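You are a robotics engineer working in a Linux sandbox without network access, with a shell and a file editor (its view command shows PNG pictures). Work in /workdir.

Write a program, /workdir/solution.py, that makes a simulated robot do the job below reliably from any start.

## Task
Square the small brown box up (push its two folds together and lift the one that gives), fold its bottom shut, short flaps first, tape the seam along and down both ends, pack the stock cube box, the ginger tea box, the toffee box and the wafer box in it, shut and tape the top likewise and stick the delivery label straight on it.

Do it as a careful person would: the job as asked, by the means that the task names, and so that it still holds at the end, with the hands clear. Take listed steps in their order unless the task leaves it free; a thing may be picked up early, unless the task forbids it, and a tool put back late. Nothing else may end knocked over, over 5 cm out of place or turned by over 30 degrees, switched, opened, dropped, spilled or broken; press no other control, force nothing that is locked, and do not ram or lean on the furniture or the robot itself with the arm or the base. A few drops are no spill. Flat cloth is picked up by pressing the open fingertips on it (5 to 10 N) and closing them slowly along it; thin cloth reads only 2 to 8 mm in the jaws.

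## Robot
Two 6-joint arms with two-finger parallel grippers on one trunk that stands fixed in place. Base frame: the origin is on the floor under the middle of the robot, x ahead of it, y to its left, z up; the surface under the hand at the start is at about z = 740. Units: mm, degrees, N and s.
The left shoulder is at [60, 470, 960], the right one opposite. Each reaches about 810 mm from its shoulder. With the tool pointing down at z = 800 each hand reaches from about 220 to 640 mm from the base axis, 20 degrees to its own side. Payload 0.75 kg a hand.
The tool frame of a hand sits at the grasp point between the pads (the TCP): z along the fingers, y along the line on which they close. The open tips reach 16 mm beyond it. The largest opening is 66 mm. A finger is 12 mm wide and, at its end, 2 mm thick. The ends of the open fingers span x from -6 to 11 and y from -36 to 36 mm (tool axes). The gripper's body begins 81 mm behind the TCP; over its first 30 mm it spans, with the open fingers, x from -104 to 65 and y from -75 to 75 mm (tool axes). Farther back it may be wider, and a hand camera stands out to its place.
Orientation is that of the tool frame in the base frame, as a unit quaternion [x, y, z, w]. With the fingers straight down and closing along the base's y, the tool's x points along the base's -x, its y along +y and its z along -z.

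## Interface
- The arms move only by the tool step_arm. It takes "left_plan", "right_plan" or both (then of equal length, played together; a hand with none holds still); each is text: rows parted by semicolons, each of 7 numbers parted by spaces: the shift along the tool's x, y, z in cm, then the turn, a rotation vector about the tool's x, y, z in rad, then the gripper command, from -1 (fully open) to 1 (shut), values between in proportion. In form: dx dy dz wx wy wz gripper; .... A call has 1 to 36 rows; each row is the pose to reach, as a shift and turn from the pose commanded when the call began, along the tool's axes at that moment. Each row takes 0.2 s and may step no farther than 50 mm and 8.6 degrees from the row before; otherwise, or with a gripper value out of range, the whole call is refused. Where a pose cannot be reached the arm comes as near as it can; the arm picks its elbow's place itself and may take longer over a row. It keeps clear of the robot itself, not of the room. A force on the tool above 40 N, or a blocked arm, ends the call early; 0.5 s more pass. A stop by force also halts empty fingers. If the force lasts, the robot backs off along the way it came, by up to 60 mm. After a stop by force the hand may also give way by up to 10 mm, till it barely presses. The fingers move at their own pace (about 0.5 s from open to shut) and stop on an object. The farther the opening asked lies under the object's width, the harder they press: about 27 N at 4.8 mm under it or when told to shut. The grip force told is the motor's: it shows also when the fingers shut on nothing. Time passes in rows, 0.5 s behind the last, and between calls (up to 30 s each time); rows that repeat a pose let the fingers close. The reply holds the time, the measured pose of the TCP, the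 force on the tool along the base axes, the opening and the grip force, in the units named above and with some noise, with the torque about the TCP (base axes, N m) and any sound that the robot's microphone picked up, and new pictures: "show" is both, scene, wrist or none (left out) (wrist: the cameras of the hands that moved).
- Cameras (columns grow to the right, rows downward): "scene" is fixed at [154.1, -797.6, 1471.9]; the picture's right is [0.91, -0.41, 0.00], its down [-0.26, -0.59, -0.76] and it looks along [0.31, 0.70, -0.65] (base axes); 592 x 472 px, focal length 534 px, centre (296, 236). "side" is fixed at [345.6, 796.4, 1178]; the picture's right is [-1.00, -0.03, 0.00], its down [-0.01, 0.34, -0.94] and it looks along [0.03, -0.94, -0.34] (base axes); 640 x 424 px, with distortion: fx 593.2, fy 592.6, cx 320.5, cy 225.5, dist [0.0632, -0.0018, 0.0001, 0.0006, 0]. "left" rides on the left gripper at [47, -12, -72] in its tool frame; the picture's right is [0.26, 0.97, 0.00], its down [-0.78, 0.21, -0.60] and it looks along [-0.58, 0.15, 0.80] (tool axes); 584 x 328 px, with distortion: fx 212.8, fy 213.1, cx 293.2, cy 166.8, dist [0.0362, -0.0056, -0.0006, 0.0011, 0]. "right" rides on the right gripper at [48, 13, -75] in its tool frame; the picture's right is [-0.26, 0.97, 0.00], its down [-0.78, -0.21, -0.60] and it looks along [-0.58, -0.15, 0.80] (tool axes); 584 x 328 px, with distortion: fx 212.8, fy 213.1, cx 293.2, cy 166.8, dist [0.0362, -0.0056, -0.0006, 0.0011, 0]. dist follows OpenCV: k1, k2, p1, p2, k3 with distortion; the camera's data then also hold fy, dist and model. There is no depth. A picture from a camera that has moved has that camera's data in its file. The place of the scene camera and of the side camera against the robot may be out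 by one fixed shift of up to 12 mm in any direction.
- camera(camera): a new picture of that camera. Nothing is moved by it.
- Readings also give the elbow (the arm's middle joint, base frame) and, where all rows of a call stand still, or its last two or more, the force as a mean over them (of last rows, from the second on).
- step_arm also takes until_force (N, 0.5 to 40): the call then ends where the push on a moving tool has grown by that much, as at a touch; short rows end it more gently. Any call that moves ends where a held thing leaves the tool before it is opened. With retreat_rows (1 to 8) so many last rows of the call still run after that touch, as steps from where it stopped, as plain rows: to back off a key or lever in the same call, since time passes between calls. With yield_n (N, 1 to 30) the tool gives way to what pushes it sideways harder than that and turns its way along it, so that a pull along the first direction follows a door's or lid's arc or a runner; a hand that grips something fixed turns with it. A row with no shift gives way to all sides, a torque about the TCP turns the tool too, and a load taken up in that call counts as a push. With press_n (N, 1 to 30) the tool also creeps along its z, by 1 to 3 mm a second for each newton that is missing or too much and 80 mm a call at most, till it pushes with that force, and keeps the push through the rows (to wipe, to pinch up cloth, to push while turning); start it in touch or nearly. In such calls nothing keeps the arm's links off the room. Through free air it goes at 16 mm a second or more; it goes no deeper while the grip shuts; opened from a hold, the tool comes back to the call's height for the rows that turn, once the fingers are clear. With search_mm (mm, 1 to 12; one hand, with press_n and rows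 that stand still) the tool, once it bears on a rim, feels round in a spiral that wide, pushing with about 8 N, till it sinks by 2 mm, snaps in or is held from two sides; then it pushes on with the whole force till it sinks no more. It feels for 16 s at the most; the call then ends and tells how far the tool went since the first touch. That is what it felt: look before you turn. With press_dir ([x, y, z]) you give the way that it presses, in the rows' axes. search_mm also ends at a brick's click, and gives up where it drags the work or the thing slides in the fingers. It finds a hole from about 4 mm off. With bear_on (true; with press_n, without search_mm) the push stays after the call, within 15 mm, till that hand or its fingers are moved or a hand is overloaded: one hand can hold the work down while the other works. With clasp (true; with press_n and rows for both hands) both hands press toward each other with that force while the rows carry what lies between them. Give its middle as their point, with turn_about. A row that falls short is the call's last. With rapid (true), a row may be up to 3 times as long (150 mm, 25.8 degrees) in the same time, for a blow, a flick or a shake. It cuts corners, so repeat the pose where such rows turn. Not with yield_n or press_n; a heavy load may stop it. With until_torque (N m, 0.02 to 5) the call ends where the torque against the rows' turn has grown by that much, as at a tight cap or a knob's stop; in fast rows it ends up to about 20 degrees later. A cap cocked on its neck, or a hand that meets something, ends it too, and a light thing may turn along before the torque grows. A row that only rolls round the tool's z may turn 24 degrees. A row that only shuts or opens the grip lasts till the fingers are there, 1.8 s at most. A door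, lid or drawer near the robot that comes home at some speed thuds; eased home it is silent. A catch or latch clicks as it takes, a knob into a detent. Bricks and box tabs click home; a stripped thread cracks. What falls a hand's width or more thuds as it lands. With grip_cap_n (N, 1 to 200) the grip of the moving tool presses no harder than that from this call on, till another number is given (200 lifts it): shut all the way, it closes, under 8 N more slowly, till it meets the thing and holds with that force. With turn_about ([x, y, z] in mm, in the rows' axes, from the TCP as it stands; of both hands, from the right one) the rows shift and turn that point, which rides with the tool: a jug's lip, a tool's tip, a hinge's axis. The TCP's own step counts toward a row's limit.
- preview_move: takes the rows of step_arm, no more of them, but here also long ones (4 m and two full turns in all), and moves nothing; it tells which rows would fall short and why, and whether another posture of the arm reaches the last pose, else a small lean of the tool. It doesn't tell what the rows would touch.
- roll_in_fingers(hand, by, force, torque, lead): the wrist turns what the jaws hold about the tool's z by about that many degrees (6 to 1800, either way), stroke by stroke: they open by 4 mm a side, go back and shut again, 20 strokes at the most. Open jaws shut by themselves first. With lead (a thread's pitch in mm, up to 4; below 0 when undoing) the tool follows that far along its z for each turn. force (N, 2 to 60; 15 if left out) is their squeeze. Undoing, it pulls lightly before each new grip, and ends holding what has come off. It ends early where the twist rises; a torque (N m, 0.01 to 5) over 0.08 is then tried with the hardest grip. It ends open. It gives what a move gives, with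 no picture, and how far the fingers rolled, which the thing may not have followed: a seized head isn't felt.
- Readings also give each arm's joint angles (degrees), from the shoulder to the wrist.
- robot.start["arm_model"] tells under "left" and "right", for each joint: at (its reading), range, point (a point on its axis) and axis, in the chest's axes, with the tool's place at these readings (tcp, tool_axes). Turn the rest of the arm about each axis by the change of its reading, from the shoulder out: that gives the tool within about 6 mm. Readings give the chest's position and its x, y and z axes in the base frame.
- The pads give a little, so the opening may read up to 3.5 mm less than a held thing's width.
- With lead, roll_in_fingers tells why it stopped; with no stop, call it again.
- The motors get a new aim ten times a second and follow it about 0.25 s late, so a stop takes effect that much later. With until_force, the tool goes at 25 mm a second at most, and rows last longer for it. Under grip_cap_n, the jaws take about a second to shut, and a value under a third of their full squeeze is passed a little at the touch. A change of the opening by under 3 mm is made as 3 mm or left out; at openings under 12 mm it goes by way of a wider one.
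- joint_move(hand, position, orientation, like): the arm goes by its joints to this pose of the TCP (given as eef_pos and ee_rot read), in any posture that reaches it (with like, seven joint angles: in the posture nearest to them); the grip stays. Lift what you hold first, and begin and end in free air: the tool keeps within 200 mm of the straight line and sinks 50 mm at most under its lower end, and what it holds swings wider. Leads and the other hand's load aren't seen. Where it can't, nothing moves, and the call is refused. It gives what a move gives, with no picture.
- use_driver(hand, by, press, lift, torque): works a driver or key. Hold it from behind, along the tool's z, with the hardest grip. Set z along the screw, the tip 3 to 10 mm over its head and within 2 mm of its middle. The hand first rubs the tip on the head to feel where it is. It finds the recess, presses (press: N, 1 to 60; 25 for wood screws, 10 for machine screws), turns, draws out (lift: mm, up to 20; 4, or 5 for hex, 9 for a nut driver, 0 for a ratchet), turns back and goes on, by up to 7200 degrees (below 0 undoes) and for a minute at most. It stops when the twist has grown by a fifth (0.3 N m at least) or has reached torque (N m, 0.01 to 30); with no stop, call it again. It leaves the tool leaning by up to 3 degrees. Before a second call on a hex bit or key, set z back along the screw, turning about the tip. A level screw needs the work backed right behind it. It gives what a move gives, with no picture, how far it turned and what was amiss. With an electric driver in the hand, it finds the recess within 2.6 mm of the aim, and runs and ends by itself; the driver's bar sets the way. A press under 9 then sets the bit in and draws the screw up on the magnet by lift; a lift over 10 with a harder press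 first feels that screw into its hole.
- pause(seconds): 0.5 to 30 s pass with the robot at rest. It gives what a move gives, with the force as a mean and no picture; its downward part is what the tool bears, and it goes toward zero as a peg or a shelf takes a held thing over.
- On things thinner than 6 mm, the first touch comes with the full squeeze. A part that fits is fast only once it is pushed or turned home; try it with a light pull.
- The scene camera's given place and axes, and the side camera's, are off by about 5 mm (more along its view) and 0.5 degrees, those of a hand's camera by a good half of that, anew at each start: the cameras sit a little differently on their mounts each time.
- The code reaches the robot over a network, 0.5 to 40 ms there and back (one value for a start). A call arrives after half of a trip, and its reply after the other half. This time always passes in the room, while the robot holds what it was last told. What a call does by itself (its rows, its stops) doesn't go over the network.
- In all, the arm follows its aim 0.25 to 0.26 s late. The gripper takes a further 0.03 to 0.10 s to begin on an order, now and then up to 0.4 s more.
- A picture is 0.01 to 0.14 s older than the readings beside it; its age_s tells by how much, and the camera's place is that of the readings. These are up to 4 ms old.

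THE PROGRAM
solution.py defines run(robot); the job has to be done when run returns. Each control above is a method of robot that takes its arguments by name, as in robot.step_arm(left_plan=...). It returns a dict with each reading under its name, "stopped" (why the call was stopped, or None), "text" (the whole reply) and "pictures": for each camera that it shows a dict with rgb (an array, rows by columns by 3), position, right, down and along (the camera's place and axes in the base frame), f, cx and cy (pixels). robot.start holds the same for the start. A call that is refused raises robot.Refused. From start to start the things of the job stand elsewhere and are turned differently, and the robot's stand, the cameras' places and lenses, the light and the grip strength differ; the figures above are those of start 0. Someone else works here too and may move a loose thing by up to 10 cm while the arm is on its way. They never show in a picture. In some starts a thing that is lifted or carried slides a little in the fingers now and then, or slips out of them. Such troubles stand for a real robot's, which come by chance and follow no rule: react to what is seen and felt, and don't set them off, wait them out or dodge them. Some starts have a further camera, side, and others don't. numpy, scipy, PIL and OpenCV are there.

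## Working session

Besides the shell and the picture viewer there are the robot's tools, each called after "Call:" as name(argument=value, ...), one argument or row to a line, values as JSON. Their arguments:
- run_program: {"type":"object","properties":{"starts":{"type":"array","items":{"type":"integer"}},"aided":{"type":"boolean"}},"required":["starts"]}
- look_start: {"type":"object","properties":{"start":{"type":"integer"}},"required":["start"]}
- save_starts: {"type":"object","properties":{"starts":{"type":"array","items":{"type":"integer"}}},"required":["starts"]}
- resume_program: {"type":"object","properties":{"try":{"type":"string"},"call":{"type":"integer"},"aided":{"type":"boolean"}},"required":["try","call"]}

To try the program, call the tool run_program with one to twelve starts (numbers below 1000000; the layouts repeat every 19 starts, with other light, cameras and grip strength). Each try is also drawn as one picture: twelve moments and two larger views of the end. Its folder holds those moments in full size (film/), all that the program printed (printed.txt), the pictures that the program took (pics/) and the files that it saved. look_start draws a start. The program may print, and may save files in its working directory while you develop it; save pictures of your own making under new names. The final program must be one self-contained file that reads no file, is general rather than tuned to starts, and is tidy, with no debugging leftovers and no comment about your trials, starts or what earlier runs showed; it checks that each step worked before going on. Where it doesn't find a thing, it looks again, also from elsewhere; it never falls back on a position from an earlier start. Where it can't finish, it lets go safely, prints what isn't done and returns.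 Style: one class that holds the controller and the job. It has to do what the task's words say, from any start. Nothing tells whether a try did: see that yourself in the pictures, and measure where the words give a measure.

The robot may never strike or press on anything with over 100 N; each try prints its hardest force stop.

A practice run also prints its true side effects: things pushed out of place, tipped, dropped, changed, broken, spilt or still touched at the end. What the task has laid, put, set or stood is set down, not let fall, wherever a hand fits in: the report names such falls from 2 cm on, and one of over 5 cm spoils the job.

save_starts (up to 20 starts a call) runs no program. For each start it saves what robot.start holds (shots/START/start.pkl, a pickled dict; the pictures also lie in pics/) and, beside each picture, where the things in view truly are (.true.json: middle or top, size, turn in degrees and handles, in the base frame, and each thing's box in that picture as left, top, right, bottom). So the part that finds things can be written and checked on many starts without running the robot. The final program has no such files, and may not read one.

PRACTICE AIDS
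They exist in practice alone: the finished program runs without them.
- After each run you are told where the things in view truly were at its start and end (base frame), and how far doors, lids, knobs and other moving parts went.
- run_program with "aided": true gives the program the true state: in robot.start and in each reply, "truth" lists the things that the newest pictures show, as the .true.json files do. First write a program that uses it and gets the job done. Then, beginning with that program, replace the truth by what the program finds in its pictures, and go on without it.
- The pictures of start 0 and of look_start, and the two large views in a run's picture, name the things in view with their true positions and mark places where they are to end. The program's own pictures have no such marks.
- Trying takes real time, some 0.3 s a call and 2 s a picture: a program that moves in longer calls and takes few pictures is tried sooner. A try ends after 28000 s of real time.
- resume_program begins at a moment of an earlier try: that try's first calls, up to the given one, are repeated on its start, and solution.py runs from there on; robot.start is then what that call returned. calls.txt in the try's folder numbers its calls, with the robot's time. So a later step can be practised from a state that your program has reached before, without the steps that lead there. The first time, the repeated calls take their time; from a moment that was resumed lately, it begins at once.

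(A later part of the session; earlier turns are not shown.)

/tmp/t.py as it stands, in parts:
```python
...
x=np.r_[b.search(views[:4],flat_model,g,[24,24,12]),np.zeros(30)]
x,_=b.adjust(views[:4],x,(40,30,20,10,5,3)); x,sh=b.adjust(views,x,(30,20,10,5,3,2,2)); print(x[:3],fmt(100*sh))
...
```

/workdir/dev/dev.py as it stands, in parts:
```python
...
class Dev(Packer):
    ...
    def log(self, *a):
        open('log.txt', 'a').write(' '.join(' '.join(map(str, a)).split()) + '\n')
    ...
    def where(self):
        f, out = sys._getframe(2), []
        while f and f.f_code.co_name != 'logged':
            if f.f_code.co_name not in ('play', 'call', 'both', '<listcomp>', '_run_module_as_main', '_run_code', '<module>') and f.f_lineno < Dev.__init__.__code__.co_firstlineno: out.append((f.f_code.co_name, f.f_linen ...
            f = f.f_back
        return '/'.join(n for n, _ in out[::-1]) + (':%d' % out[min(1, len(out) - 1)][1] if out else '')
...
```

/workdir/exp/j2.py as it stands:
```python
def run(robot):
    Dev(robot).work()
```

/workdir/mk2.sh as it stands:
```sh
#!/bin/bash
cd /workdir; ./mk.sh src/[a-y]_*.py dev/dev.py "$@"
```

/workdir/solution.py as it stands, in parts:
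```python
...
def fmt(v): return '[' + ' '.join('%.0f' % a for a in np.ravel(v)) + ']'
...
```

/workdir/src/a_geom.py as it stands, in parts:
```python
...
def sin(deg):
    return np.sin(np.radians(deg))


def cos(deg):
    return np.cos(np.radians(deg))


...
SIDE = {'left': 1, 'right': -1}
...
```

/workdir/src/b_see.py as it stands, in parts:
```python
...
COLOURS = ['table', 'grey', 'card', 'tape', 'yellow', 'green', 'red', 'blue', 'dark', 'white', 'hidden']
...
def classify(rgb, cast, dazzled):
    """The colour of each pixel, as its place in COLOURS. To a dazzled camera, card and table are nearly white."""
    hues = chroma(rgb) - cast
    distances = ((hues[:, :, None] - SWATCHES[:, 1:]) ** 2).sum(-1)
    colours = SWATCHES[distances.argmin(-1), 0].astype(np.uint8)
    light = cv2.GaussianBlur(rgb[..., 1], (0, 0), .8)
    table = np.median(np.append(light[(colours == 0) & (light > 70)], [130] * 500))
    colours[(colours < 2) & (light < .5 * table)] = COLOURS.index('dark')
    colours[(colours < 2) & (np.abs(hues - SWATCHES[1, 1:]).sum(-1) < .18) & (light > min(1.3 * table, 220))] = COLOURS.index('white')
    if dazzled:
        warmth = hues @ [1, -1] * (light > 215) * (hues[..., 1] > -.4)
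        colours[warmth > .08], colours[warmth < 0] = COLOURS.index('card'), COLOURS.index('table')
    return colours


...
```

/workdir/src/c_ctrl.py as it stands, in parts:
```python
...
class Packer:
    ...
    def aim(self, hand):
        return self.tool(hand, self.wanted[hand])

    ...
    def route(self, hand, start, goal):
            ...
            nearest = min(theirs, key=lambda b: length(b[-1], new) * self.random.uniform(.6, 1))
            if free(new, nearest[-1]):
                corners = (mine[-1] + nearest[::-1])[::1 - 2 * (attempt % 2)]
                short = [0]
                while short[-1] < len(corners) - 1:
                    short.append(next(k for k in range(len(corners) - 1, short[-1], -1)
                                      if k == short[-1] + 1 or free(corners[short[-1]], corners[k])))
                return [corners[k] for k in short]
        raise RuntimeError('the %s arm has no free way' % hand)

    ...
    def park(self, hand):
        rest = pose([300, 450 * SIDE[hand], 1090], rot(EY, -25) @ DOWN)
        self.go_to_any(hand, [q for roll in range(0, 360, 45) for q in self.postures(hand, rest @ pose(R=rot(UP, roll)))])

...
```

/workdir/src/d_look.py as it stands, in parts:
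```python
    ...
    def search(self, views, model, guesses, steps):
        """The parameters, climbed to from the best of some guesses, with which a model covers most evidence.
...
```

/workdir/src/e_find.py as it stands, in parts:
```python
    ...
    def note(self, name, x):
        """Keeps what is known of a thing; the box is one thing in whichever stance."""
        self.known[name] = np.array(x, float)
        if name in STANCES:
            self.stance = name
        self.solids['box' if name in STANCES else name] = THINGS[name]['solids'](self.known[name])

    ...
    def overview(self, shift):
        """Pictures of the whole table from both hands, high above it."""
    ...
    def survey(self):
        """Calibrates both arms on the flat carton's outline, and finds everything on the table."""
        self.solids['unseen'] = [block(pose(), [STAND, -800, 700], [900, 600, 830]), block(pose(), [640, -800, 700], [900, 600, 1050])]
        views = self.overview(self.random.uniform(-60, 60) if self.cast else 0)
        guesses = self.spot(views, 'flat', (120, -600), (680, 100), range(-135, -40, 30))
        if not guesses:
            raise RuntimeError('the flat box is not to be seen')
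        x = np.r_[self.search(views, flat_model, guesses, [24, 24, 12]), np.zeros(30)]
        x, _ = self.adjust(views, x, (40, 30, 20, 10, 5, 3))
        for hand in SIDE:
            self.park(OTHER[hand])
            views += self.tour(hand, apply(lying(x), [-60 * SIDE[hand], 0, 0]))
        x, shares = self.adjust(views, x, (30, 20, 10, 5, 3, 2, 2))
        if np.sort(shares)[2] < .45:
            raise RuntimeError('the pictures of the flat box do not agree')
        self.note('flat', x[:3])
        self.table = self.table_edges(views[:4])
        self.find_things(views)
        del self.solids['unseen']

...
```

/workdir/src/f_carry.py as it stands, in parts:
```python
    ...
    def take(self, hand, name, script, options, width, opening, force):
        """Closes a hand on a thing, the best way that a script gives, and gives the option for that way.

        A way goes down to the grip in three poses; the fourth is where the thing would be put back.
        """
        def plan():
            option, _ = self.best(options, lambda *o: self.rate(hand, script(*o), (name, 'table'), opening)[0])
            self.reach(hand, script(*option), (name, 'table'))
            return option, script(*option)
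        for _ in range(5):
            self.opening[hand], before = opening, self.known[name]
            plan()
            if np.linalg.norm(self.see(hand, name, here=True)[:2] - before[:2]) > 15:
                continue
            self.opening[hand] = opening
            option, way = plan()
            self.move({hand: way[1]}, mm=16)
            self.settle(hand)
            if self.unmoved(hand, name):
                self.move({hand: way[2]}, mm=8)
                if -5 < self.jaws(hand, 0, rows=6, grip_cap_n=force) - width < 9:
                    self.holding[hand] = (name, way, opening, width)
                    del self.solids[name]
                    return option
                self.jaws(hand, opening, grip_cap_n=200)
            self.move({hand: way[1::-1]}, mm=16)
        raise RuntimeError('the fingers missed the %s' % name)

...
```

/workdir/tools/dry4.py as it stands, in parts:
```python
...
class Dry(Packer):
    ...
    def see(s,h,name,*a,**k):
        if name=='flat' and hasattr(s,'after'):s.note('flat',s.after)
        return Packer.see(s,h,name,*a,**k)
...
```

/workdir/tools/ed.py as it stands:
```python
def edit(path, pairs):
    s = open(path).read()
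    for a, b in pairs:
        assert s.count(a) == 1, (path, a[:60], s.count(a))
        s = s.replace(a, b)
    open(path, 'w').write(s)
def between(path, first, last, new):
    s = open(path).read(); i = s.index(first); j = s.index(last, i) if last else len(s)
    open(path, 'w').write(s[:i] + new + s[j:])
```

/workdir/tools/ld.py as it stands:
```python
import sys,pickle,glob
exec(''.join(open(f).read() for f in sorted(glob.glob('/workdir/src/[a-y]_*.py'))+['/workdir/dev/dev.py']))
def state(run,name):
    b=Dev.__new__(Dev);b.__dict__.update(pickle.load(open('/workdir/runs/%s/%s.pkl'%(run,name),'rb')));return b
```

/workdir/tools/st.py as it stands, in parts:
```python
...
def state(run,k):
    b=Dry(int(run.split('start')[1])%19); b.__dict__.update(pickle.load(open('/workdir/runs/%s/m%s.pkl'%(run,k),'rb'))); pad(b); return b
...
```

View /workdir/view/a.png

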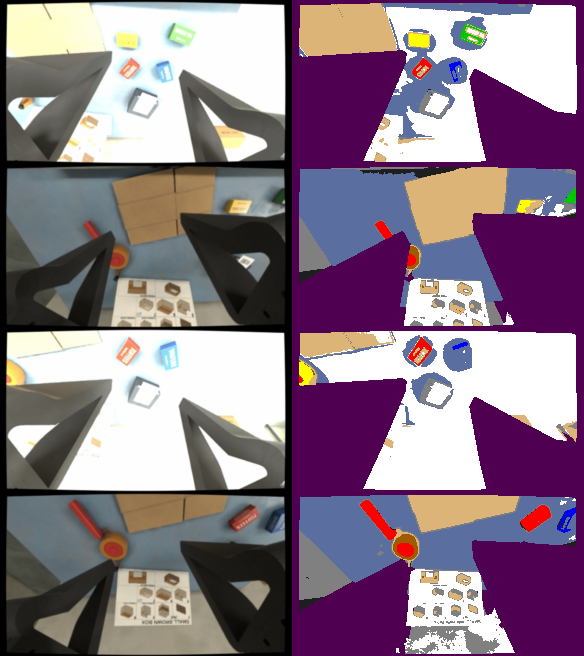

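```bash
cd /workdir && python3 - <<'E'
import sys; sys.path.insert(0,'tools')
from ed import *
edit('src/b_see.py',[("""        warmth = hues @ [1, -1] * (light > 215) * (hues[..., 1] > -.4)
        colours[warmth > .08], colours[warmth < 0] = COLOURS.index('card'), COLOURS.index('table')
""","""        pale = np.isin(colours, [COLOURS.index('grey'), COLOURS.index('white')]) & (light > 205)
        colours[pale] = np.where(hues[pale] @ [1, -1] > .08, COLOURS.index('card'), COLOURS.index('table'))
""")])
edit('src/e_find.py',[("""        self.note('flat', x[:3])
        self.table""","""        self.note('flat', x[:3])
        if self.dazzled == {'left'}:
            views[:4] = views[1:4:2] + self.overview(250)[1::2]
        self.table""")])
E
python3 /tmp/t.py 2>&1| head -2; cat > /tmp/t2.py <<'E'
exec(open('/workdir/tools/st.py').read())
b=state('081_start64',1); b.picture=lambda h:h; b.park('left'); print(b.overview(250),[fmt(b.aim(h)[:3,3]) for h in SIDE])
E
python3 /tmp/t2.py; time python3 tools/dry4.py 2>&1 | grep -v "label lies" | cut -c1-200
```

```text
[(np.float64(174.0), '6', 'left'), (np.float64(177.0), '5055', 'right'), (np.float64(189.0), '5027', 'left'), (np.float64(255.0), '102', 'left')] [(np.float64(82.0), '5029', 'right'), (np.float64(103.0), '102', 'right')]
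[ 332.7 -221.8  -80.1] [88 75 89 93 51 83 63 87 81 66 31 79 79 70 86 82 81 75]
['left', 'right', 'left', 'right'] ['[340 380 1110]', '[340 -80 1110]']
0 t1123 n371 p72 cpu28 | bench [355 -130 -34]; drag 130 [-28 28]->[466 -245 -54]; tof->[463 40]; slide-turn_over
1 t1064 n337 p67 cpu21 | bench [355 -130 -34]; slide-turn_over
2 t1158 n384 p75 cpu27 | bench [355 -130 -34]; drag -130 [0 100]->[368 -175 -107]; gin->[265 80]; l sto[-12 9 1]; sto->[400 160]; r waf[610 -97 -121 0 12 28 -1]; slide-turn_over
3 t1099 n351 p69 cpu28 | bench [355 -130 -34]; fill [355 -220 0]; slide-turn_over; l sto[12 -9 -1]
4 t1125 n358 p69 cpu31 | bench [345 -130 -37]; fill [370 -205 0]; slide-turn_over
5 t1141 n365 p71 cpu30 | bench [355 -130 -34]; fill [355 -220 0]; sto->[490 240]; slide-turn_over
6 t1177 n386 p74 cpu29 | bench [355 -130 -37]; drag 130 [100 0]->[374 -252 -92]; sto->[445 160]; tof->[490 280]; slide-turn_over
7 t1118 n364 p71 cpu22 | bench [355 -130 -34]; sto->[355 120]; slide-turn_over
8 t1159 n384 p75 cpu23 | bench [355 -130 -34]; l tof[0 9 1]; tof->[490 280]; sto->[400 120]; slide-turn_over; slide-peel
9 t1085 n349 p69 cpu20 | bench [355 -130 -34]; sto->[288 80]; slide-turn_over
10 t1057 n334 p67 cpu23 | bench [355 -130 -34]; fill [370 -220 0]; slide-turn_over
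11 t1153 n376 p73 cpu47 | bench [355 -130 -34]; fill [355 -175 -6]; drag 130 [49 -49]->[391 -209 -91]; gin->[490 320]; r tap[376 -496 12 0 0 0 180]; slide-turn_over
12 t1058 n340 p67 cpu23 | bench [355 -130 -34]; fill [370 -220 0]; sto->[265 80]; slide-turn_over
13 t1125 n365 p72 cpu26 | bench [355 -130 -34]; drag -130 [-71 71]->[347 -242 -95]; tof->[490 0]; sto->[400 120]; slide-turn_over
14 t1072 n347 p68 cpu44 | fill [355 -220 -6]; take_gun:2006 r m-1(e19 c28); l tof[24 9 -1]
15 t1133 n369 p72 cpu26 | bench [355 -130 -34]; fill [370 -220 0]; drag -130 [70 0]->[338 -267 -85]; sto->[265 80]; tof->[490 120]; slide-turn_over
16 t1208 n390 p75 cpu70 | bench [385 -130 -34]; fill [400 -235 6]; waf->[383 200]; r sto[533 33 -9 0 -24 23 -1]; slide-line_up; slide-turn_over; put:1390 r m3(e5 c2); take_gun:2006 r m0(e13 c9)
17 t1138 n369 p72 cpu28 | bench [355 -130 -34]; drag -130 [-71 71]->[373 -147 -111]; tof->[310 240]; sto->[490 280]; slide-turn_over
18 t1048 n335 p67 cpu21 | bench [355 -130 -34]; sto->[328 80]; slide-turn_over
real	4m58.674s
user	9m35.667s
sys	0m0.846s
```

```bash
cd /workdir && grep -H "TROUBLE" runs/085_start{103,97,109,98,112}/log.txt | sed 's/runs.085_start//; s/.log.txt:TROUBLE//; s/RuntimeError//' | cut -c1-200
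```

```text
103 460 pack 4 of the goods ('the fingers missed the wafer box') ['pack:1773', 'lift_goods:1427', 'take:1375']
103 479 pack 4 of the goods ('the right hand cannot get at its work') ['pack:1780', 'put:1379', 'reach:1052']
103 499 pack 4 of the goods ('the right hand cannot get at its work') ['pack:1780', 'put:1379', 'reach:1052']
103 519 pack 4 of the goods ('the right hand cannot get at its work') ['pack:1780', 'put:1379', 'reach:1052']
103 539 pack 4 of the goods ('the right hand cannot get at its work') ['pack:1780', 'put:1379', 'reach:1052']
97 288 pack 1 of the goods ('the box has been moved') ['pack:1780', 'put:1381']
97 425 pack 4 of the goods ('the box has been moved') ['pack:1780', 'put:1381']
109 452 shut and tape the top ('an arm could not follow') ['seal:2067', 'tape:2026', 'roll_on:1998', 'roll:1981', 'move:1016']
98 281 pack 2 of the goods ('the right hand cannot get at its work') ['pack:1780', 'put:1379', 'reach:1052']
98 313 pack 2 of the goods ('the right hand cannot get at its work') ['pack:1780', 'put:1379', 'reach:1052']
98 345 pack 2 of the goods ('the right hand cannot get at its work') ['pack:1780', 'put:1379', 'reach:1052']
98 377 pack 2 of the goods ('the right hand cannot get at its work') ['pack:1780', 'put:1379', 'reach:1052']
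98 412 pack 2 of the goods ('the right hand cannot get at its work') ['pack:1780', 'put:1379', 'reach:1052']
112 306 pack 2 of the goods ('the right hand cannot get at its work') ['pack:1780', 'put:1379', 'reach:1052']
112 338 pack 2 of the goods ('the right hand cannot get at its work') ['pack:1780', 'put:1379', 'reach:1052']
112 370 pack 2 of the goods ('the right hand cannot get at its work') ['pack:1780', 'put:1379', 'reach:1052']
112 402 pack 2 of the goods ('the right hand cannot get at its work') ['pack:1780', 'put:1379', 'reach:1052']
112 434 pack 2 of the goods ('the right hand cannot get at its work') ['pack:1780', 'put:1379', 'reach:1052']
```

```bash
cd /workdir && ./lg 085_start103 395 480 'settle|bend_long' | grep -v "^fit" | grep -E "wafer|TROUBLE|jaws" | cut -c1-150; echo; ./lg 085_start97 286 288 | cut -c1-170;  ./lg 085_start97 423 425 | cut -c1-170; echo;  ./lg 085_start109 446 452 | cut -c1-220
```

```text
399 take/jaws:1369 L [407 221 773] e[1 2 -3] F[1 -1 4] w52.6 g6 wafer [406 221 759] y154 t0
400 shift_goods/lift_goods:1431 L [406 222 881] e[0 3 -5] F[-2 1 -2] w52.6 wafer [404 221 866] y154 t0
401 reach/travel:1055 L [313 1 879] e[1 1 -4] F[-3 7 -1] w52.6 wafer [309 -2 864] y-165 t0
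402 shift_goods/put:1382 L [313 0 814] e[0 -1 -1] F[0 -2 1] w52.6 wafer [309 -2 799] y-165 t0
404 shift_goods/put:1384 L [310 2 773] e[-2 1 0] F[0 1 7] w52.9 wafer [306 0 759] y-165 t0
405 put/jaws:1386 L [309 5 766] e[-4 4 -7] F[-2 3 2] w65.8 g0
SAW wafer box [306 2 16 0] error [0 2 1]
414 lift_goods/take:1368 R [296 -6 768] e[2 -5 -7] F[-1 -3 2] wafer [309 10 767] y-159 t90
415 take/jaws:1369 R [298 -4 768] e[4 -3 -7] F[-1 -1 3] w37.5 g4 wafer [313 -2 767] y-157 t90
416 take/jaws:1373 R [298 -4 768] e[4 -3 -7] F[-1 -2 1] w65.5 g0
SAW wafer box [314 1 21 1] error [1 3 -2]
428 take/jaws:1369 R [323 3 785] e[-3 -3 -7] F[1 0 1] w35.4 g6 wafer [314 -4 767] y-159 t90
429 take/jaws:1373 R [323 3 785] e[-3 -3 -7] F[0 0 1] g0
SAW wafer box [314 -2 23 1] error [0 2 2]
438 take/jaws:1369 R [324 1 788] e[-2 -1 -4] F[3 5 7] w35.4 g7
439 take/jaws:1373 R [324 2 788] e[-2 -1 -4] F[0 2 1] g0
SAW wafer box [314 -2 24 1] error [0 3 3]
448 take/jaws:1369 R [323 0 784] e[-2 -3 -8] F[-1 -2 2] w35.5 g6 wafer [315 -6 767] y-158 t90
449 take/jaws:1373 R [323 0 784] e[-2 -3 -8] F[-1 -2 0] w65.5 g0
SAW wafer box [314 -3 24 1] error [-1 3 2]
458 take/jaws:1369 R [323 -1 784] e[-3 -3 -7] F[-2 -4 2] w35.4 g7 wafer [315 -8 767] y-158 t90
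459 take/jaws:1373 R [322 -1 784] e[-4 -3 -7] F[1 2 0] g0
TROUBLE 460 pack 4 of the goods RuntimeError('the fingers missed the wafer box') ['pack:1773', 'lift_goods:1427', 'take:1375']
SAW wafer box [315 -5 22 1] error [0 3 0]
478 take/jaws:1369 R [303 -12 790] e[0 -2 -1] F[-2 -4 0] w35.5 g6 wafer [316 -10 767] y-157 t90
479 pack/lift_goods:1431 R [292 -14 896] e[-2 0 -4] F[0 -1 -3] w35.5 wafer [305 -12 873] y-158 t90
TROUBLE 479 pack 4 of the goods RuntimeError('the right hand cannot get at its work') ['pack:1780', 'put:1379', 'reach:1052']

286 reach/travel:1055 R [355 -197 1073] e[1 0 -5] F[2 3 -1] w46.2 stock [345 -211 1061] y-132 t12
287 reach/travel:1055 R [350 -233 980] e[0 0 -1] F[0 0 1] w46.2 stock [334 -240 969] y178 t21
fit 288 put/unmoved:1380 [ 376.8 -224.6 -2.3 -0.9 0.8 -10.4 0.9 3.9] hits [13] of [73] doubt 2.9
TROUBLE 288 pack 1 of the goods RuntimeError('the box has been moved') ['pack:1780', 'put:1381']
MARK T289 call 289
423 reach/travel:1055 R [473 -162 1004] e[2 1 -5] F[5 3 0] w52.8 wafer [484 -165 995] y165 t26
424 reach/travel:1055 R [413 -216 980] e[1 1 -5] F[4 3 0] w52.8 wafer [422 -216 968] y177 t18
fit 425 put/unmoved:1380 [ 381.3 -221.8 -0.4 -0.4 -1.5 -27.8 -0.2 -25.8] hits [31] of [133] doubt 1.9
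TROUBLE 425 pack 4 of the goods RuntimeError('the box has been moved') ['pack:1780', 'put:1381']
MARK T426 call 426

446 roll_on/roll:1981 R [136 51 905] e[-10 2 -4] F[-6 7 -7] w23.5 phi 19 t80 roller [-128 -9 20] fk [-119 0 45] box [0 -4 0]
> 446 heard: rip
447 roll_on/roll:1981 R [140 57 889] e[-8 2 -3] F[-4 2 -7] w23.8 phi 19 t78 roller [-128 -5 4] fk [-118 5 32] box [0 -4 0]
448 roll_on/roll:1981 R [124 60 901] e[0 -2 -7] F[0 5 -8] w23.8 phi 13 t79 roller [-136 -10 33] fk [-127 1 65] box [0 -4 0]
449 roll_on/roll:1981 R [135 51 906] e[-14 4 -3] F[-7 8 -7] w25.3 phi 18 t82 roller [-129 -8 25] fk [-113 6 68] box [0 -4 0]
> 449 heard: rip
450 roll_on/roll:1981 R [131 56 898] e[-17 1 6] F[-4 -7 11] w25.3 phi 13 t83 roller [-129 -5 29] fk [-116 12 75] box [0 -4 0]
> 450 right hand out of reach, approached as far as the arm can: row 7 (row 7: the arm would meet the robot's body; short by 4.0 mm and 1.0 degrees)
451 roll/anchor:1015 L [431 -76 861] e[7 -10 42] F[-5 3 17] box [0 -4 0]
452 roll/anchor:1015 R [132 56 899] e[1 0 1] F[1 -4 2] w25.3 box [0 -4 0]
TROUBLE 452 shut and tape the top RuntimeError('an arm could not follow') ['seal:2067', 'tape:2026', 'roll_on:1998', 'roll:1981', 'move:1016']
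MARK T453 call 453
```

```bash
cd /workdir && ./lg 085_start103 407 414 'xx' | cut -c1-150; cat > /tmp/t.py <<'E'
exec(open('/workdir/tools/ld.py').read())
import re
out=[]
for f in sorted(glob.glob('runs/08[145]_*/log.txt')+glob.glob('runs/079_*/log.txt')):
    yaw=None
    for l in open(f):
        m=re.match(r'SAW (\w+) .*box \[(\S+) (\S+) (\S+) .*error \[(\S+) (\S+) ',l)
        if m: name,yaw=m[1],float(m[4]); es=[]
        m=re.search(r'lift_goods/take/(settle|move)\S* .*\| ([LR]) \[(.*?)\] e\[(.*?)\]',l)
        if m and yaw is not None:
            e=np.array(m[4].split(),float); es.append(e@[-sin(yaw),cos(yaw),0])
            if len(es)==3: out.append((f[5:-8],l.split()[0],name,m[2],*np.round(es,1),e[2],m[3]))
A=np.array([o[4:8] for o in out],float)
for h in 'LR':
    k=np.array([o[3]==h for o in out]); print(h,k.sum(),A[k].std(0).round(2),np.percentile(abs(A[k][:,2]),[50,90,97,100]))
for o in sorted(out,key=lambda o:-abs(o[6]))[:8]: print(*o)
E
python3 /tmp/t.py
```

```text
407 go_to_any/travel:1042 L [300 448 1090] e[0 -2 0] F[2 -1 3] w65.8
408 reach/travel:1055 R [286 -8 882] e[-1 -1 -2] F[-3 -7 -2]
fit 409 see/fit:1254 [306.4 2.1 16.2 0. ] hits [64] of [64] doubt 0.4
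SAW wafer box [306 2 16 0] error [0 2 1]
410 reach/travel:1055 R [283 -6 882] e[0 -2 -2] F[-1 0 0]
411 lift_goods/take:1365 R [285 0 824] e[-3 3 7] F[0 5 9] ftf -49 small [384 -137 792] y2 t90 stock [336 -259 762] y1 t0 ginge [440 -249 767] y-179 t0
412 take/settle:1366 R [290 -8 809] e[2 -5 -9] F[0 -1 1] ftf -28 toffe [333 -182 763] y2 t0
fit 413 take/unmoved:1367 [305.9 1.9 15.9 0. ] hits [73] of [89] doubt 0.3
414 lift_goods/take:1368 R [296 -6 768] e[2 -5 -7] F[-1 -3 2] wafer [309 10 767] y-159 t90
L 180 [1.2 1.3 1.2 1.5] [0.9 2.  2.8 3.3]
R 198 [1.1 1.3 1.4 1.6] [1.  2.4 3.2 5.4]
085_start103 414 wafer R 3.7 -5.4 -5.4 -7.0 296 -6 768
084_start89 338 toffee R 1.6 0.4 -4.1 -1.0 481 3 767
079_start50 319 ginger R -1.5 -2.2 -3.9 -3.0 248 -7 774
085_start103 497 wafer R -0.6 -1.6 -3.8 -3.0 308 -15 788
085_start103 367 toffee R 1.4 3.6 3.6 -4.0 299 -7 765
085_start103 537 wafer R -1.5 -2.8 -3.4 -3.0 308 -18 789
084_start89 358 wafer L 1.2 5.1 3.3 -1.0 503 156 774
079_start46 57 toffee L 2.1 -2.2 -3.2 -2.0 418 34 767
```

```bash
cd /workdir && python3 - <<'E'
import sys; sys.path.insert(0,'tools')
from ed import *
edit('src/f_carry.py',[("""            if np.linalg.norm(self.see(hand, name, here=True)[:2] - before[:2]) > 15:
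                continue
""","""            change = self.see(hand, name, here=True) - before
            if abs(change[3]) > .5:
                raise RuntimeError('the %s has tipped over' % name)
            if np.linalg.norm(change[:2]) > 15:
                continue
""")])
E
./mk2.sh exp/j2.py; python3 tools/dry4.py 1 2>&1 | grep -v "label lies" | cut -c1-200; cp -r src bak/src091
```

```text
1 t1064 n337 p67 cpu23 | bench [355 -130 -34]; slide-turn_over
```

Call:
run_program(
  starts=[96,102,111,114,117,118,120,122,123,125,131,132],
  aided=true,
)

```text
start 96: the program ran to its end; ended at 1564 s after 543 calls; force stops 0; side effects: none; picture: runs/091_start96/film.png
truly, at the start (base frame, mm): small brown box middle [368.0, -128.0, 742.0], turned -64.0 degrees; stock cube box middle [301.0, 81.0, 755.0], turned 11.0 degrees; small brown box inside top [327.0, -147.0, 818.0], turned -64.0 degrees; ginger tea box middle [289.0, 215.0, 760.0], turned 27.0 degrees; toffee box middle [429.0, 60.0, 756.0], turned 164.0 degrees; wafer box middle [425.0, 203.0, 759.0], turned 168.0 degrees; delivery label middle [573.0, 167.0, 815.0], turned -78.0 degrees; small brown box left bottom flap middle [276.0, -133.0, 748.0], turned to 0.0 degrees (shut 90.0, open 0.0); small brown box front bottom flap middle [288.0, -166.0, 742.0], turned to 0.0 degrees (shut 90.0, open 0.0); small brown box left wall middle [352.0, -96.0, 748.0], turned to 2.0 degrees (shut 90.0, open 0.0); small brown box back bottom flap middle [352.0, -302.0, 751.0], turned to 0.0 degrees (shut 90.0, open 0.0); small brown box left top flap middle [429.0, -60.0, 748.0], turned to 0.0 degrees (shut 90.0, open 0.0); small brown box back wall middle [432.0, -263.0, 751.0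], turned to 178.0 degrees (shut 90.0, open 0.0); small brown box front top flap middle [448.0, -90.0, 742.0], turned to 0.0 degrees (shut 90.0, open 0.0); small brown box right bottom flap middle [371.0, -332.0, 744.0], turned to -0.0 degrees (shut 90.0, open 0.0); label feeder middle [598.0, 172.0, 777.0], turned -78.0 degrees
truly, at the end (base frame, mm): small brown box middle [390.0, -51.0, 792.0], turned -32.0 degrees; stock cube box middle [327.0, -50.0, 762.0], turned 148.0 degrees; small brown box inside top [349.0, -116.0, 748.0], turned -32.0 degrees; ginger tea box middle [370.0, -178.0, 767.0], turned 150.0 degrees; toffee box middle [276.0, -119.0, 763.0], turned 150.0 degrees; wafer box middle [409.0, -106.0, 766.0], turned -32.0 degrees; delivery label middle [346.0, -122.0, 845.0], turned -124.0 degrees; red tape gun middle [450.0, -524.0, 769.0], turned 22.0 degrees; small brown box back top flap middle [328.0, -149.0, 843.0], turned to 90.3 degrees (shut 90.0, open 0.0); small brown box back wall middle [308.0, -181.0, 792.0], turned to 90.0 degrees (shut 90.0, open 0.0); small brown box right top flap middle [411.0, -156.0, 839.0], turned to 90.0 degrees (shut 90.0, open 0.0); small brown box right wall middle [443.0, -176.0, 792.0], turned to 90.0 degrees (shut 90.0, open 0.0); small brown box front top flap middle [370.0, -83.0, 843.0], turned to 90.3 degrees (shut 90.0, open 0.0); small brown box left top flap middle [287.0, -77.0, 839.0], turned to 90.0 degrees (shut 90.0, open 0.0)
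truly, parts that move: small brown box left bottom flap turns from 90 (shut) to 0 (open) degrees: 0 at the start, 0 to 126 on the way, 89.7 at the end; small brown box front bottom flap turns from 90 (shut) to 0 (open) degrees: 0 at the start, -1.4 to 90.3 on the way, 90 at the end; small brown box left wall turns from 90 (shut) to 0 (open) degrees: 2 at the start, 2 to 93.3 on the way, 90 at the end; small brown box back bottom flap turns from 90 (shut) to 0 (open) degrees: 0 at the start, -10.6 to 90.3 on the way, 90 at the end; small brown box left top flap turns from 90 (shut) to 0 (open) degrees: 0 at the start, 0 to 126.1 on the way, 90 at the end; small brown box back wall turns from 90 (shut) to 0 (open) degrees: 178 at the start, 86.7 to 178 on the way, 90 at the end; small brown box front top flap turns from 90 (shut) to 0 (open) degrees: 0 at the start, -23.6 to 90.3 on the way, 90.3 at the end; small brown box right bottom flap turns from 90 (shut) to 0 (open) degrees: -0 at the start, -0 to 130.2 on the way, 89.7 at the end
Could not shut and tape its bottom: the tape has gaps.
The label lies 4 mm and 0 degrees off its place.
The box is packed, taped and labelled.

start 102: the program ran to its end; ended at 1367 s after 496 calls; force stops 1, the hardest at 40 N; side effects: none; picture: runs/091_start102/film.png
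truly, at the start (base frame, mm): small brown box middle [319.0, -153.0, 742.0], turned -80.0 degrees; stock cube box middle [330.0, 60.0, 755.0], turned -93.0 degrees; small brown box inside top [275.0, -161.0, 818.0], turned -80.0 degrees; ginger tea box middle [304.0, 259.0, 760.0], turned 74.0 degrees; toffee box middle [448.0, 64.0, 756.0], turned -40.0 degrees; wafer box middle [456.0, 219.0, 759.0], turned 21.0 degrees; delivery label middle [598.0, 136.0, 815.0], turned -113.0 degrees; small brown box left wall middle [313.0, -118.0, 748.0], turned to 2.0 degrees (shut 90.0, open 0.0); small brown box front top flap middle [407.0, -137.0, 742.0], turned to 0.0 degrees (shut 90.0, open 0.0); small brown box back wall middle [346.0, -300.0, 751.0], turned to 178.0 degrees (shut 90.0, open 0.0); small brown box left top flap middle [397.0, -103.0, 748.0], turned to 0.0 degrees (shut 90.0, open 0.0); small brown box back top flap middle [433.0, -285.0, 751.0], turned to 0.0 degrees (shut 90.0, open 0.0); small brown box front bottom flap middle [232.0, -169.0, 742.0], turned to 0.0 degrees (shut 90.0, open 0.0); small brown box left bottom flap middle [229.0, -133.0, 748.0], turned to 0.0 degrees (shut 90.0, open 0.0); small brown box back bottom flap middle [258.0, -316.0, 751.0], turned to 0.0 degrees (shut 90.0, open 0.0); red tape gun middle [509.0, -475.0, 769.0], turned 21.0 degrees
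truly, at the end (base frame, mm): small brown box middle [397.0, -51.0, 792.0], turned -35.0 degrees; stock cube box middle [328.0, -51.0, 762.0], turned -34.0 degrees; small brown box inside top [353.0, -114.0, 748.0], turned -35.0 degrees; ginger tea box middle [375.0, -183.0, 767.0], turned 147.0 degrees; toffee box middle [287.0, -119.0, 763.0], turned 146.0 degrees; wafer box middle [417.0, -113.0, 766.0], turned 146.0 degrees; delivery label middle [352.0, -109.0, 845.0], turned -125.0 degrees; small brown box back top flap middle [331.0, -146.0, 843.0], turned to 90.3 degrees (shut 90.0, open 0.0); red tape gun middle [520.0, -470.0, 769.0], turned 20.0 degrees; small brown box right top flap middle [413.0, -156.0, 839.0], turned to 90.0 degrees (shut 90.0, open 0.0); small brown box back wall middle [309.0, -177.0, 792.0], turned to 90.2 degrees (shut 90.0, open 0.0); small brown box right wall middle [444.0, -178.0, 792.0], turned to 89.8 degrees (shut 90.0, open 0.0)
truly, parts that move: small brown box left wall turns from 90 (shut) to 0 (open) degrees: 2 at the start, 2 to 93 on the way, 89.8 at the end; small brown box front top flap turns from 90 (shut) to 0 (open) degrees: 0 at the start, -22.1 to 90.3 on the way, 90.3 at the end; small brown box back wall turns from 90 (shut) to 0 (open) degrees: 178 at the start, 87 to 178 on the way, 90.2 at the end; small brown box left top flap turns from 90 (shut) to 0 (open) degrees: 0 at the start, 0 to 117.6 on the way, 90 at the end; small brown box back top flap turns from 90 (shut) to 0 (open) degrees: 0 at the start, -24.9 to 90.3 on the way, 90.3 at the end; small brown box front bottom flap turns from 90 (shut) to 0 (open) degrees: 0 at the start, -1.5 to 90.3 on the way, 90 at the end; small brown box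 left bottom flap turns from 90 (shut) to 0 (open) degrees: 0 at the start, 0 to 118.6 on the way, 89.7 at the end; small brown box back bottom flap turns from 90 (shut) to 0 (open) degrees: 0 at the start, -10.3 to 90.3 on the way, 90 at the end
The label lies 4 mm and 0 degrees off its place.
The box is packed, taped and labelled.

start 111: the program ran to its end; ended at 1535 s after 540 calls; force stops 0; side effects: none; picture: runs/091_start111/film.png
truly, at the start (base frame, mm): small brown box middle [385.0, -172.0, 742.0], turned -81.0 degrees; stock cube box middle [573.0, -48.0, 755.0], turned -34.0 degrees; small brown box inside top [341.0, -179.0, 818.0], turned -81.0 degrees; ginger tea box middle [416.0, 97.0, 760.0], turned -3.0 degrees; toffee box middle [485.0, 173.0, 756.0], turned -11.0 degrees; wafer box middle [441.0, 8.0, 759.0], turned 174.0 degrees; delivery label middle [642.0, 94.0, 815.0], turned -89.0 degrees; small brown box left wall middle [379.0, -137.0, 748.0], turned to 2.0 degrees (shut 90.0, open 0.0); small brown box left bottom flap middle [295.0, -151.0, 748.0], turned to 0.0 degrees (shut 90.0, open 0.0); small brown box front bottom flap middle [297.0, -186.0, 742.0], turned to 0.0 degrees (shut 90.0, open 0.0); small brown box back wall middle [408.0, -320.0, 751.0], turned to 178.0 degrees (shut 90.0, open 0.0); small brown box back bottom flap middle [321.0, -334.0, 751.0], turned to 0.0 degrees (shut 90.0, open 0.0); small brown box left top flap middle [463.0, -124.0, 748.0], turned to 0.0 degrees (shut 90.0, open 0.0); small brown box front top flap middle [472.0, -158.0, 742.0], turned to 0.0 degrees (shut 90.0, open 0.0); small brown box back top flap middle [496.0, -306.0, 751.0], turned to 0.0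 degrees (shut 90.0, open 0.0); small brown box right wall middle [414.0, -355.0, 744.0], turned to 2.0 degrees (shut 90.0, open 0.0)
truly, at the end (base frame, mm): small brown box middle [429.0, -55.0, 792.0], turned -32.0 degrees; stock cube box middle [367.0, -63.0, 762.0], turned 149.0 degrees; small brown box inside top [389.0, -120.0, 748.0], turned -32.0 degrees; ginger tea box middle [413.0, -190.0, 767.0], turned 150.0 degrees; toffee box middle [325.0, -132.0, 763.0], turned -30.0 degrees; wafer box middle [447.0, -117.0, 766.0], turned -31.0 degrees; delivery label middle [389.0, -118.0, 845.0], turned -122.0 degrees; small brown box back top flap middle [369.0, -154.0, 843.0], turned to 90.2 degrees (shut 90.0, open 0.0); small brown box back wall middle [349.0, -186.0, 792.0], turned to 90.3 degrees (shut 90.0, open 0.0); small brown box right top flap middle [452.0, -159.0, 839.0], turned to 90.0 degrees (shut 90.0, open 0.0); small brown box right wall middle [484.0, -180.0, 792.0], turned to 89.7 degrees (shut 90.0, open 0.0); small brown box left top flap middle [327.0, -82.0, 839.0], turned to 90.0 degrees (shut 90.0, open 0.0); small brown box front top flap middle [409.0, -88.0, 843.0], turned to 90.3 degrees (shut 90.0, open 0.0)
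truly, parts that move: small brown box left wall turns from 90 (shut) to 0 (open) degrees: 2 at the start, 2 to 89.8 on the way, 89.7 at the end; small brown box left bottom flap turns from 90 (shut) to 0 (open) degrees: 0 at the start, 0 to 130.5 on the way, 89.7 at the end; small brown box front bottom flap turns from 90 (shut) to 0 (open) degrees: 0 at the start, -1.5 to 90.3 on the way, 90 at the end; small brown box back wall turns from 90 (shut) to 0 (open) degrees: 178 at the start, 90.2 to 178 on the way, 90.3 at the end; small brown box back bottom flap turns from 90 (shut) to 0 (open) degrees: 0 at the start, -10.6 to 90.3 on the way, 90 at the end; small brown box left top flap turns from 90 (shut) to 0 (open) degrees: 0 at the start, 0 to 122.9 on the way, 90 at the end; small brown box front top flap turns from 90 (shut) to 0 (open) degrees: 0 at the start, -24.5 to 90.3 on the way, 90.3 at the end; small brown box back top flap turns from 90 (shut) to 0 (open) degrees: 0 at the start, -24.6 to 90.3 on the way, 90.2 at the end
The label lies 4 mm and 0 degrees off its place.
The box is packed, taped and labelled.

start 114: the program ran to its end; ended at 1466 s after 529 calls; force stops 0; side effects: none; picture: runs/091_start114/film.png
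truly, at the start (base frame, mm): small brown box middle [446.0, -216.0, 742.0], turned -52.0 degrees; stock cube box middle [340.0, 80.0, 755.0], turned -7.0 degrees; small brown box inside top [411.0, -243.0, 818.0], turned -52.0 degrees; ginger tea box middle [362.0, 188.0, 760.0], turned -79.0 degrees; toffee box middle [470.0, 8.0, 756.0], turned 137.0 degrees; wafer box middle [443.0, 196.0, 759.0], turned -95.0 degrees; delivery label middle [559.0, 233.0, 815.0], turned -60.0 degrees; small brown box left bottom flap middle [357.0, -240.0, 748.0], turned to 0.0 degrees (shut 90.0, open 0.0); small brown box front bottom flap middle [376.0, -270.0, 742.0], turned to 0.0 degrees (shut 90.0, open 0.0); small brown box left wall middle [425.0, -188.0, 748.0], turned to 2.0 degrees (shut 90.0, open 0.0); label feeder middle [582.0, 246.0, 777.0], turned -60.0 degrees; small brown box left top flap middle [492.0, -136.0, 748.0], turned to 0.0 degrees (shut 90.0, open 0.0); small brown box back bottom flap middle [468.0, -389.0, 751.0], turned to 0.0 degrees (shut 90.0, open 0.0); small brown box front top flap middle [516.0, -161.0, 742.0], turned to 0.0 degrees (shut 90.0, open 0.0); small brown box back wall middle [538.0, -334.0, 751.0], turned to 178.0 degrees (shut 90.0, open 0.0); small brown box back top flap middle [608.0, -280.0, 751.0], turned to 0.0 degrees (shut 90.0, open 0.0)
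truly, at the end (base frame, mm): small brown box middle [409.0, -51.0, 792.0], turned -33.0 degrees; stock cube box middle [348.0, -57.0, 762.0], turned 148.0 degrees; small brown box inside top [367.0, -115.0, 748.0], turned -33.0 degrees; ginger tea box middle [386.0, -182.0, 767.0], turned -30.0 degrees; toffee box middle [304.0, -122.0, 763.0], turned -33.0 degrees; wafer box middle [427.0, -111.0, 766.0], turned -32.0 degrees; delivery label middle [365.0, -117.0, 845.0], turned -124.0 degrees; small brown box back top flap middle [346.0, -148.0, 843.0], turned to 90.2 degrees (shut 90.0, open 0.0); small brown box back wall middle [326.0, -180.0, 792.0], turned to 90.3 degrees (shut 90.0, open 0.0); small brown box right top flap middle [429.0, -156.0, 839.0], turned to 90.0 degrees (shut 90.0, open 0.0); red tape gun middle [500.0, -572.0, 769.0], turned 16.0 degrees; small brown box front top flap middle [388.0, -83.0, 843.0], turned to 90.3 degrees (shut 90.0, open 0.0); small brown box left top flap middle [306.0, -75.0, 839.0], turned to 90.0 degrees (shut 90.0, open 0.0)
truly, parts that move: small brown box left bottom flap turns from 90 (shut) to 0 (open) degrees: 0 at the start, 0 to 127.3 on the way, 89.7 at the end; small brown box front bottom flap turns from 90 (shut) to 0 (open) degrees: 0 at the start, -1.4 to 90.3 on the way, 90 at the end; small brown box left wall turns from 90 (shut) to 0 (open) degrees: 2 at the start, 2 to 90.4 on the way, 89.7 at the end; small brown box left top flap turns from 90 (shut) to 0 (open) degrees: 0 at the start, 0 to 127.2 on the way, 90 at the end; small brown box back bottom flap turns from 90 (shut) to 0 (open) degrees: 0 at the start, -10.5 to 90.3 on the way, 90 at the end; small brown box front top flap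 turns from 90 (shut) to 0 (open) degrees: 0 at the start, -24.2 to 90.3 on the way, 90.3 at the end; small brown box back wall turns from 90 (shut) to 0 (open) degrees: 178 at the start, 89.6 to 178 on the way, 90.3 at the end; small brown box back top flap turns from 90 (shut) to 0 (open) degrees: 0 at the start, -24.7 to 90.3 on the way, 90.2 at the end
Could not shut and tape its bottom: the tape has gaps.
The label lies 6 mm and 1 degrees off its place.
The box is packed, taped and labelled.

start 117: the program ran to its end; ended at 1338 s after 480 calls; force stops 0; side effects: none; picture: runs/091_start117/film.png
truly, at the start (base frame, mm): small brown box middle [356.0, -117.0, 742.0], turned -97.0 degrees; stock cube box middle [529.0, 57.0, 755.0], turned 93.0 degrees; small brown box inside top [312.0, -111.0, 818.0], turned -97.0 degrees; ginger tea box middle [285.0, 196.0, 760.0], turned 4.0 degrees; toffee box middle [396.0, 128.0, 756.0], turned -12.0 degrees; wafer box middle [391.0, 269.0, 759.0], turned -67.0 degrees; delivery label middle [520.0, 202.0, 815.0], turned -76.0 degrees; small brown box back wall middle [337.0, -266.0, 751.0], turned to 178.0 degrees (shut 90.0, open 0.0); small brown box left wall middle [361.0, -82.0, 748.0], turned to 2.0 degrees (shut 90.0, open 0.0); small brown box back top flap middle [425.0, -277.0, 751.0], turned to 0.0 degrees (shut 90.0, open 0.0); small brown box front top flap middle [444.0, -129.0, 742.0], turned to 0.0 degrees (shut 90.0, open 0.0); small brown box left top flap middle [445.0, -93.0, 748.0], turned to 0.0 degrees (shut 90.0, open 0.0); small brown box right wall middle [333.0, -301.0, 744.0], turned to 2.0 degrees (shut 90.0, open 0.0); small brown box back bottom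 flap middle [249.0, -254.0, 751.0], turned to 0.0 degrees (shut 90.0, open 0.0); small brown box front bottom flap middle [268.0, -106.0, 742.0], turned to 0.0 degrees (shut 90.0, open 0.0); small brown box right top flap middle [417.0, -312.0, 744.0], turned to -0.0 degrees (shut 90.0, open 0.0)
truly, at the end (base frame, mm): small brown box middle [396.0, -58.0, 792.0], turned -35.0 degrees; stock cube box middle [330.0, -55.0, 762.0], turned 144.0 degrees; small brown box inside top [352.0, -121.0, 748.0], turned -35.0 degrees; ginger tea box middle [374.0, -191.0, 767.0], turned 148.0 degrees; toffee box middle [286.0, -124.0, 763.0], turned -35.0 degrees; wafer box middle [415.0, -120.0, 766.0], turned -35.0 degrees; delivery label middle [352.0, -120.0, 845.0], turned -126.0 degrees; red tape gun middle [422.0, -508.0, 769.0], turned 18.0 degrees; small brown box back top flap middle [330.0, -153.0, 843.0], turned to 90.2 degrees (shut 90.0, open 0.0); small brown box back wall middle [308.0, -184.0, 792.0], turned to 90.3 degrees (shut 90.0, open 0.0); small brown box right top flap middle [412.0, -163.0, 839.0], turned to 90.0 degrees (shut 90.0, open 0.0); small brown box right wall middle [444.0, -185.0, 792.0], turned to 89.7 degrees (shut 90.0, open 0.0); small brown box front top flap middle [374.0, -89.0, 843.0], turned to 90.3 degrees (shut 90.0, open 0.0)
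truly, parts that move: small brown box back wall turns from 90 (shut) to 0 (open) degrees: 178 at the start, 88.4 to 178 on the way, 90.3 at the end; small brown box left wall turns from 90 (shut) to 0 (open) degrees: 2 at the start, 2 to 91.6 on the way, 89.7 at the end; small brown box back top flap turns from 90 (shut) to 0 (open) degrees: 0 at the start, -25.4 to 90.3 on the way, 90.2 at the end; small brown box front top flap turns from 90 (shut) to 0 (open) degrees: 0 at the start, -24.6 to 90.3 on the way, 90.3 at the end; small brown box left top flap turns from 90 (shut) to 0 (open) degrees: 0 at the start, 0 to 120.3 on the way, 90 at the end; small brown box right wall turns from 90 (shut) to 0 (open) degrees: 2 at the start, 2 to 91.6 on the way, 89.7 at the end; small brown box back bottom flap turns from 90 (shut) to 0 (open) degrees: 0 at the start, -9.9 to 90.3 on the way, 90 at the end; small brown box front bottom flap turns from 90 (shut) to 0 (open) degrees: 0 at the start, -1.4 to 90.3 on the way, 90 at the end
The label lies 1 mm and 2 degrees off its place.
The box is packed, taped and labelled.

start 118: the program ran to its end; ended at 1955 s after 716 calls; force stops 0; side effects: none; picture: runs/091_start118/film.png
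truly, at the start (base frame, mm): small brown box middle [401.0, -155.0, 742.0], turned -88.0 degrees; stock cube box middle [257.0, 144.0, 755.0], turned -22.0 degrees; small brown box inside top [356.0, -157.0, 818.0], turned -88.0 degrees; ginger tea box middle [259.0, 260.0, 760.0], turned 14.0 degrees; toffee box middle [431.0, 61.0, 756.0], turned 32.0 degrees; wafer box middle [412.0, 203.0, 759.0], turned -18.0 degrees; delivery label middle [546.0, 126.0, 815.0], turned -71.0 degrees; small brown box front bottom flap middle [312.0, -159.0, 742.0], turned to 0.0 degrees (shut 90.0, open 0.0); small brown box left bottom flap middle [314.0, -124.0, 748.0], turned to 0.0 degrees (shut 90.0, open 0.0); small brown box left wall middle [399.0, -120.0, 748.0], turned to 2.0 degrees (shut 90.0, open 0.0); small brown box back wall middle [407.0, -305.0, 751.0], turned to 178.0 degrees (shut 90.0, open 0.0); small brown box back bottom flap middle [318.0, -309.0, 751.0], turned to 0.0 degrees (shut 90.0, open 0.0); small brown box front top flap middle [490.0, -152.0, 742.0], turned to 0.0 degrees (shut 90.0, open 0.0); small brown box left top flap middle [484.0, -117.0, 748.0], turned to 0.0 degrees (shut 90.0, open 0.0); small brown box back top flap middle [496.0, -302.0, 751.0], turned to 0.0 degrees (shut 90.0, open 0.0); label feeder middle [570.0, 135.0, 777.0], turned -71.0 degrees
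truly, at the end (base frame, mm): small brown box middle [388.0, -52.0, 792.0], turned -38.0 degrees; stock cube box middle [328.0, -46.0, 762.0], turned -39.0 degrees; small brown box inside top [340.0, -113.0, 748.0], turned -38.0 degrees; ginger tea box middle [414.0, -112.0, 767.0], turned -43.0 degrees; toffee box middle [276.0, -115.0, 763.0], turned 141.0 degrees; wafer box middle [356.0, -174.0, 766.0], turned 141.0 degrees; delivery label middle [347.0, -100.0, 845.0], turned -128.0 degrees; red tape gun middle [417.0, -493.0, 769.0], turned 0.0 degrees; small brown box back top flap middle [317.0, -144.0, 843.0], turned to 90.2 degrees (shut 90.0, open 0.0); small brown box right top flap middle [398.0, -159.0, 839.0], turned to 90.0 degrees (shut 90.0, open 0.0); small brown box back wall middle [293.0, -173.0, 792.0], turned to 90.4 degrees (shut 90.0, open 0.0); small brown box right wall middle [428.0, -182.0, 792.0], turned to 89.6 degrees (shut 90.0, open 0.0)
truly, parts that move: small brown box front bottom flap turns from 90 (shut) to 0 (open) degrees: 0 at the start, -1.5 to 90.3 on the way, 90 at the end; small brown box left bottom flap turns from 90 (shut) to 0 (open) degrees: 0 at the start, 0 to 124.3 on the way, 89.7 at the end; small brown box left wall turns from 90 (shut) to 0 (open) degrees: 2 at the start, 2 to 89.8 on the way, 89.6 at the end; small brown box back wall turns from 90 (shut) to 0 (open) degrees: 178 at the start, 90.2 to 178 on the way, 90.4 at the end; small brown box back bottom flap turns from 90 (shut) to 0 (open) degrees: 0 at the start, -11.3 to 90.3 on the way, 90 at the end; small brown box front top flap turns from 90 (shut) to 0 (open) degrees: 0 at the start, -20 to 90.3 on the way, 90.3 at the end; small brown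 box left top flap turns from 90 (shut) to 0 (open) degrees: 0 at the start, 0 to 116.9 on the way, 89.9 at the end; small brown box back top flap turns from 90 (shut) to 0 (open) degrees: 0 at the start, -24 to 90.3 on the way, 90.2 at the end
Could not shut and tape its bottom: a move was stopped in row 19 (right hand): the held thing left the tool; the commanded pose is now the measured one.
Could not shut and tape its bottom: a move is out of reach.
Could not pack 4 of the goods: a move was stopped in row 9 (right hand): the held thing left the tool; the commanded pose is now the measured one.
Could not shut and tape the top: a move was stopped in row 20 (right hand): the held thing left the tool; the commanded pose is now the measured one.
The label lies 7 mm and 0 degrees off its place.
The box is packed, taped and labelled.

start 120: the program ran to its end; ended at 1562 s after 575 calls; force stops 0; side effects: none; picture: runs/091_start120/film.png
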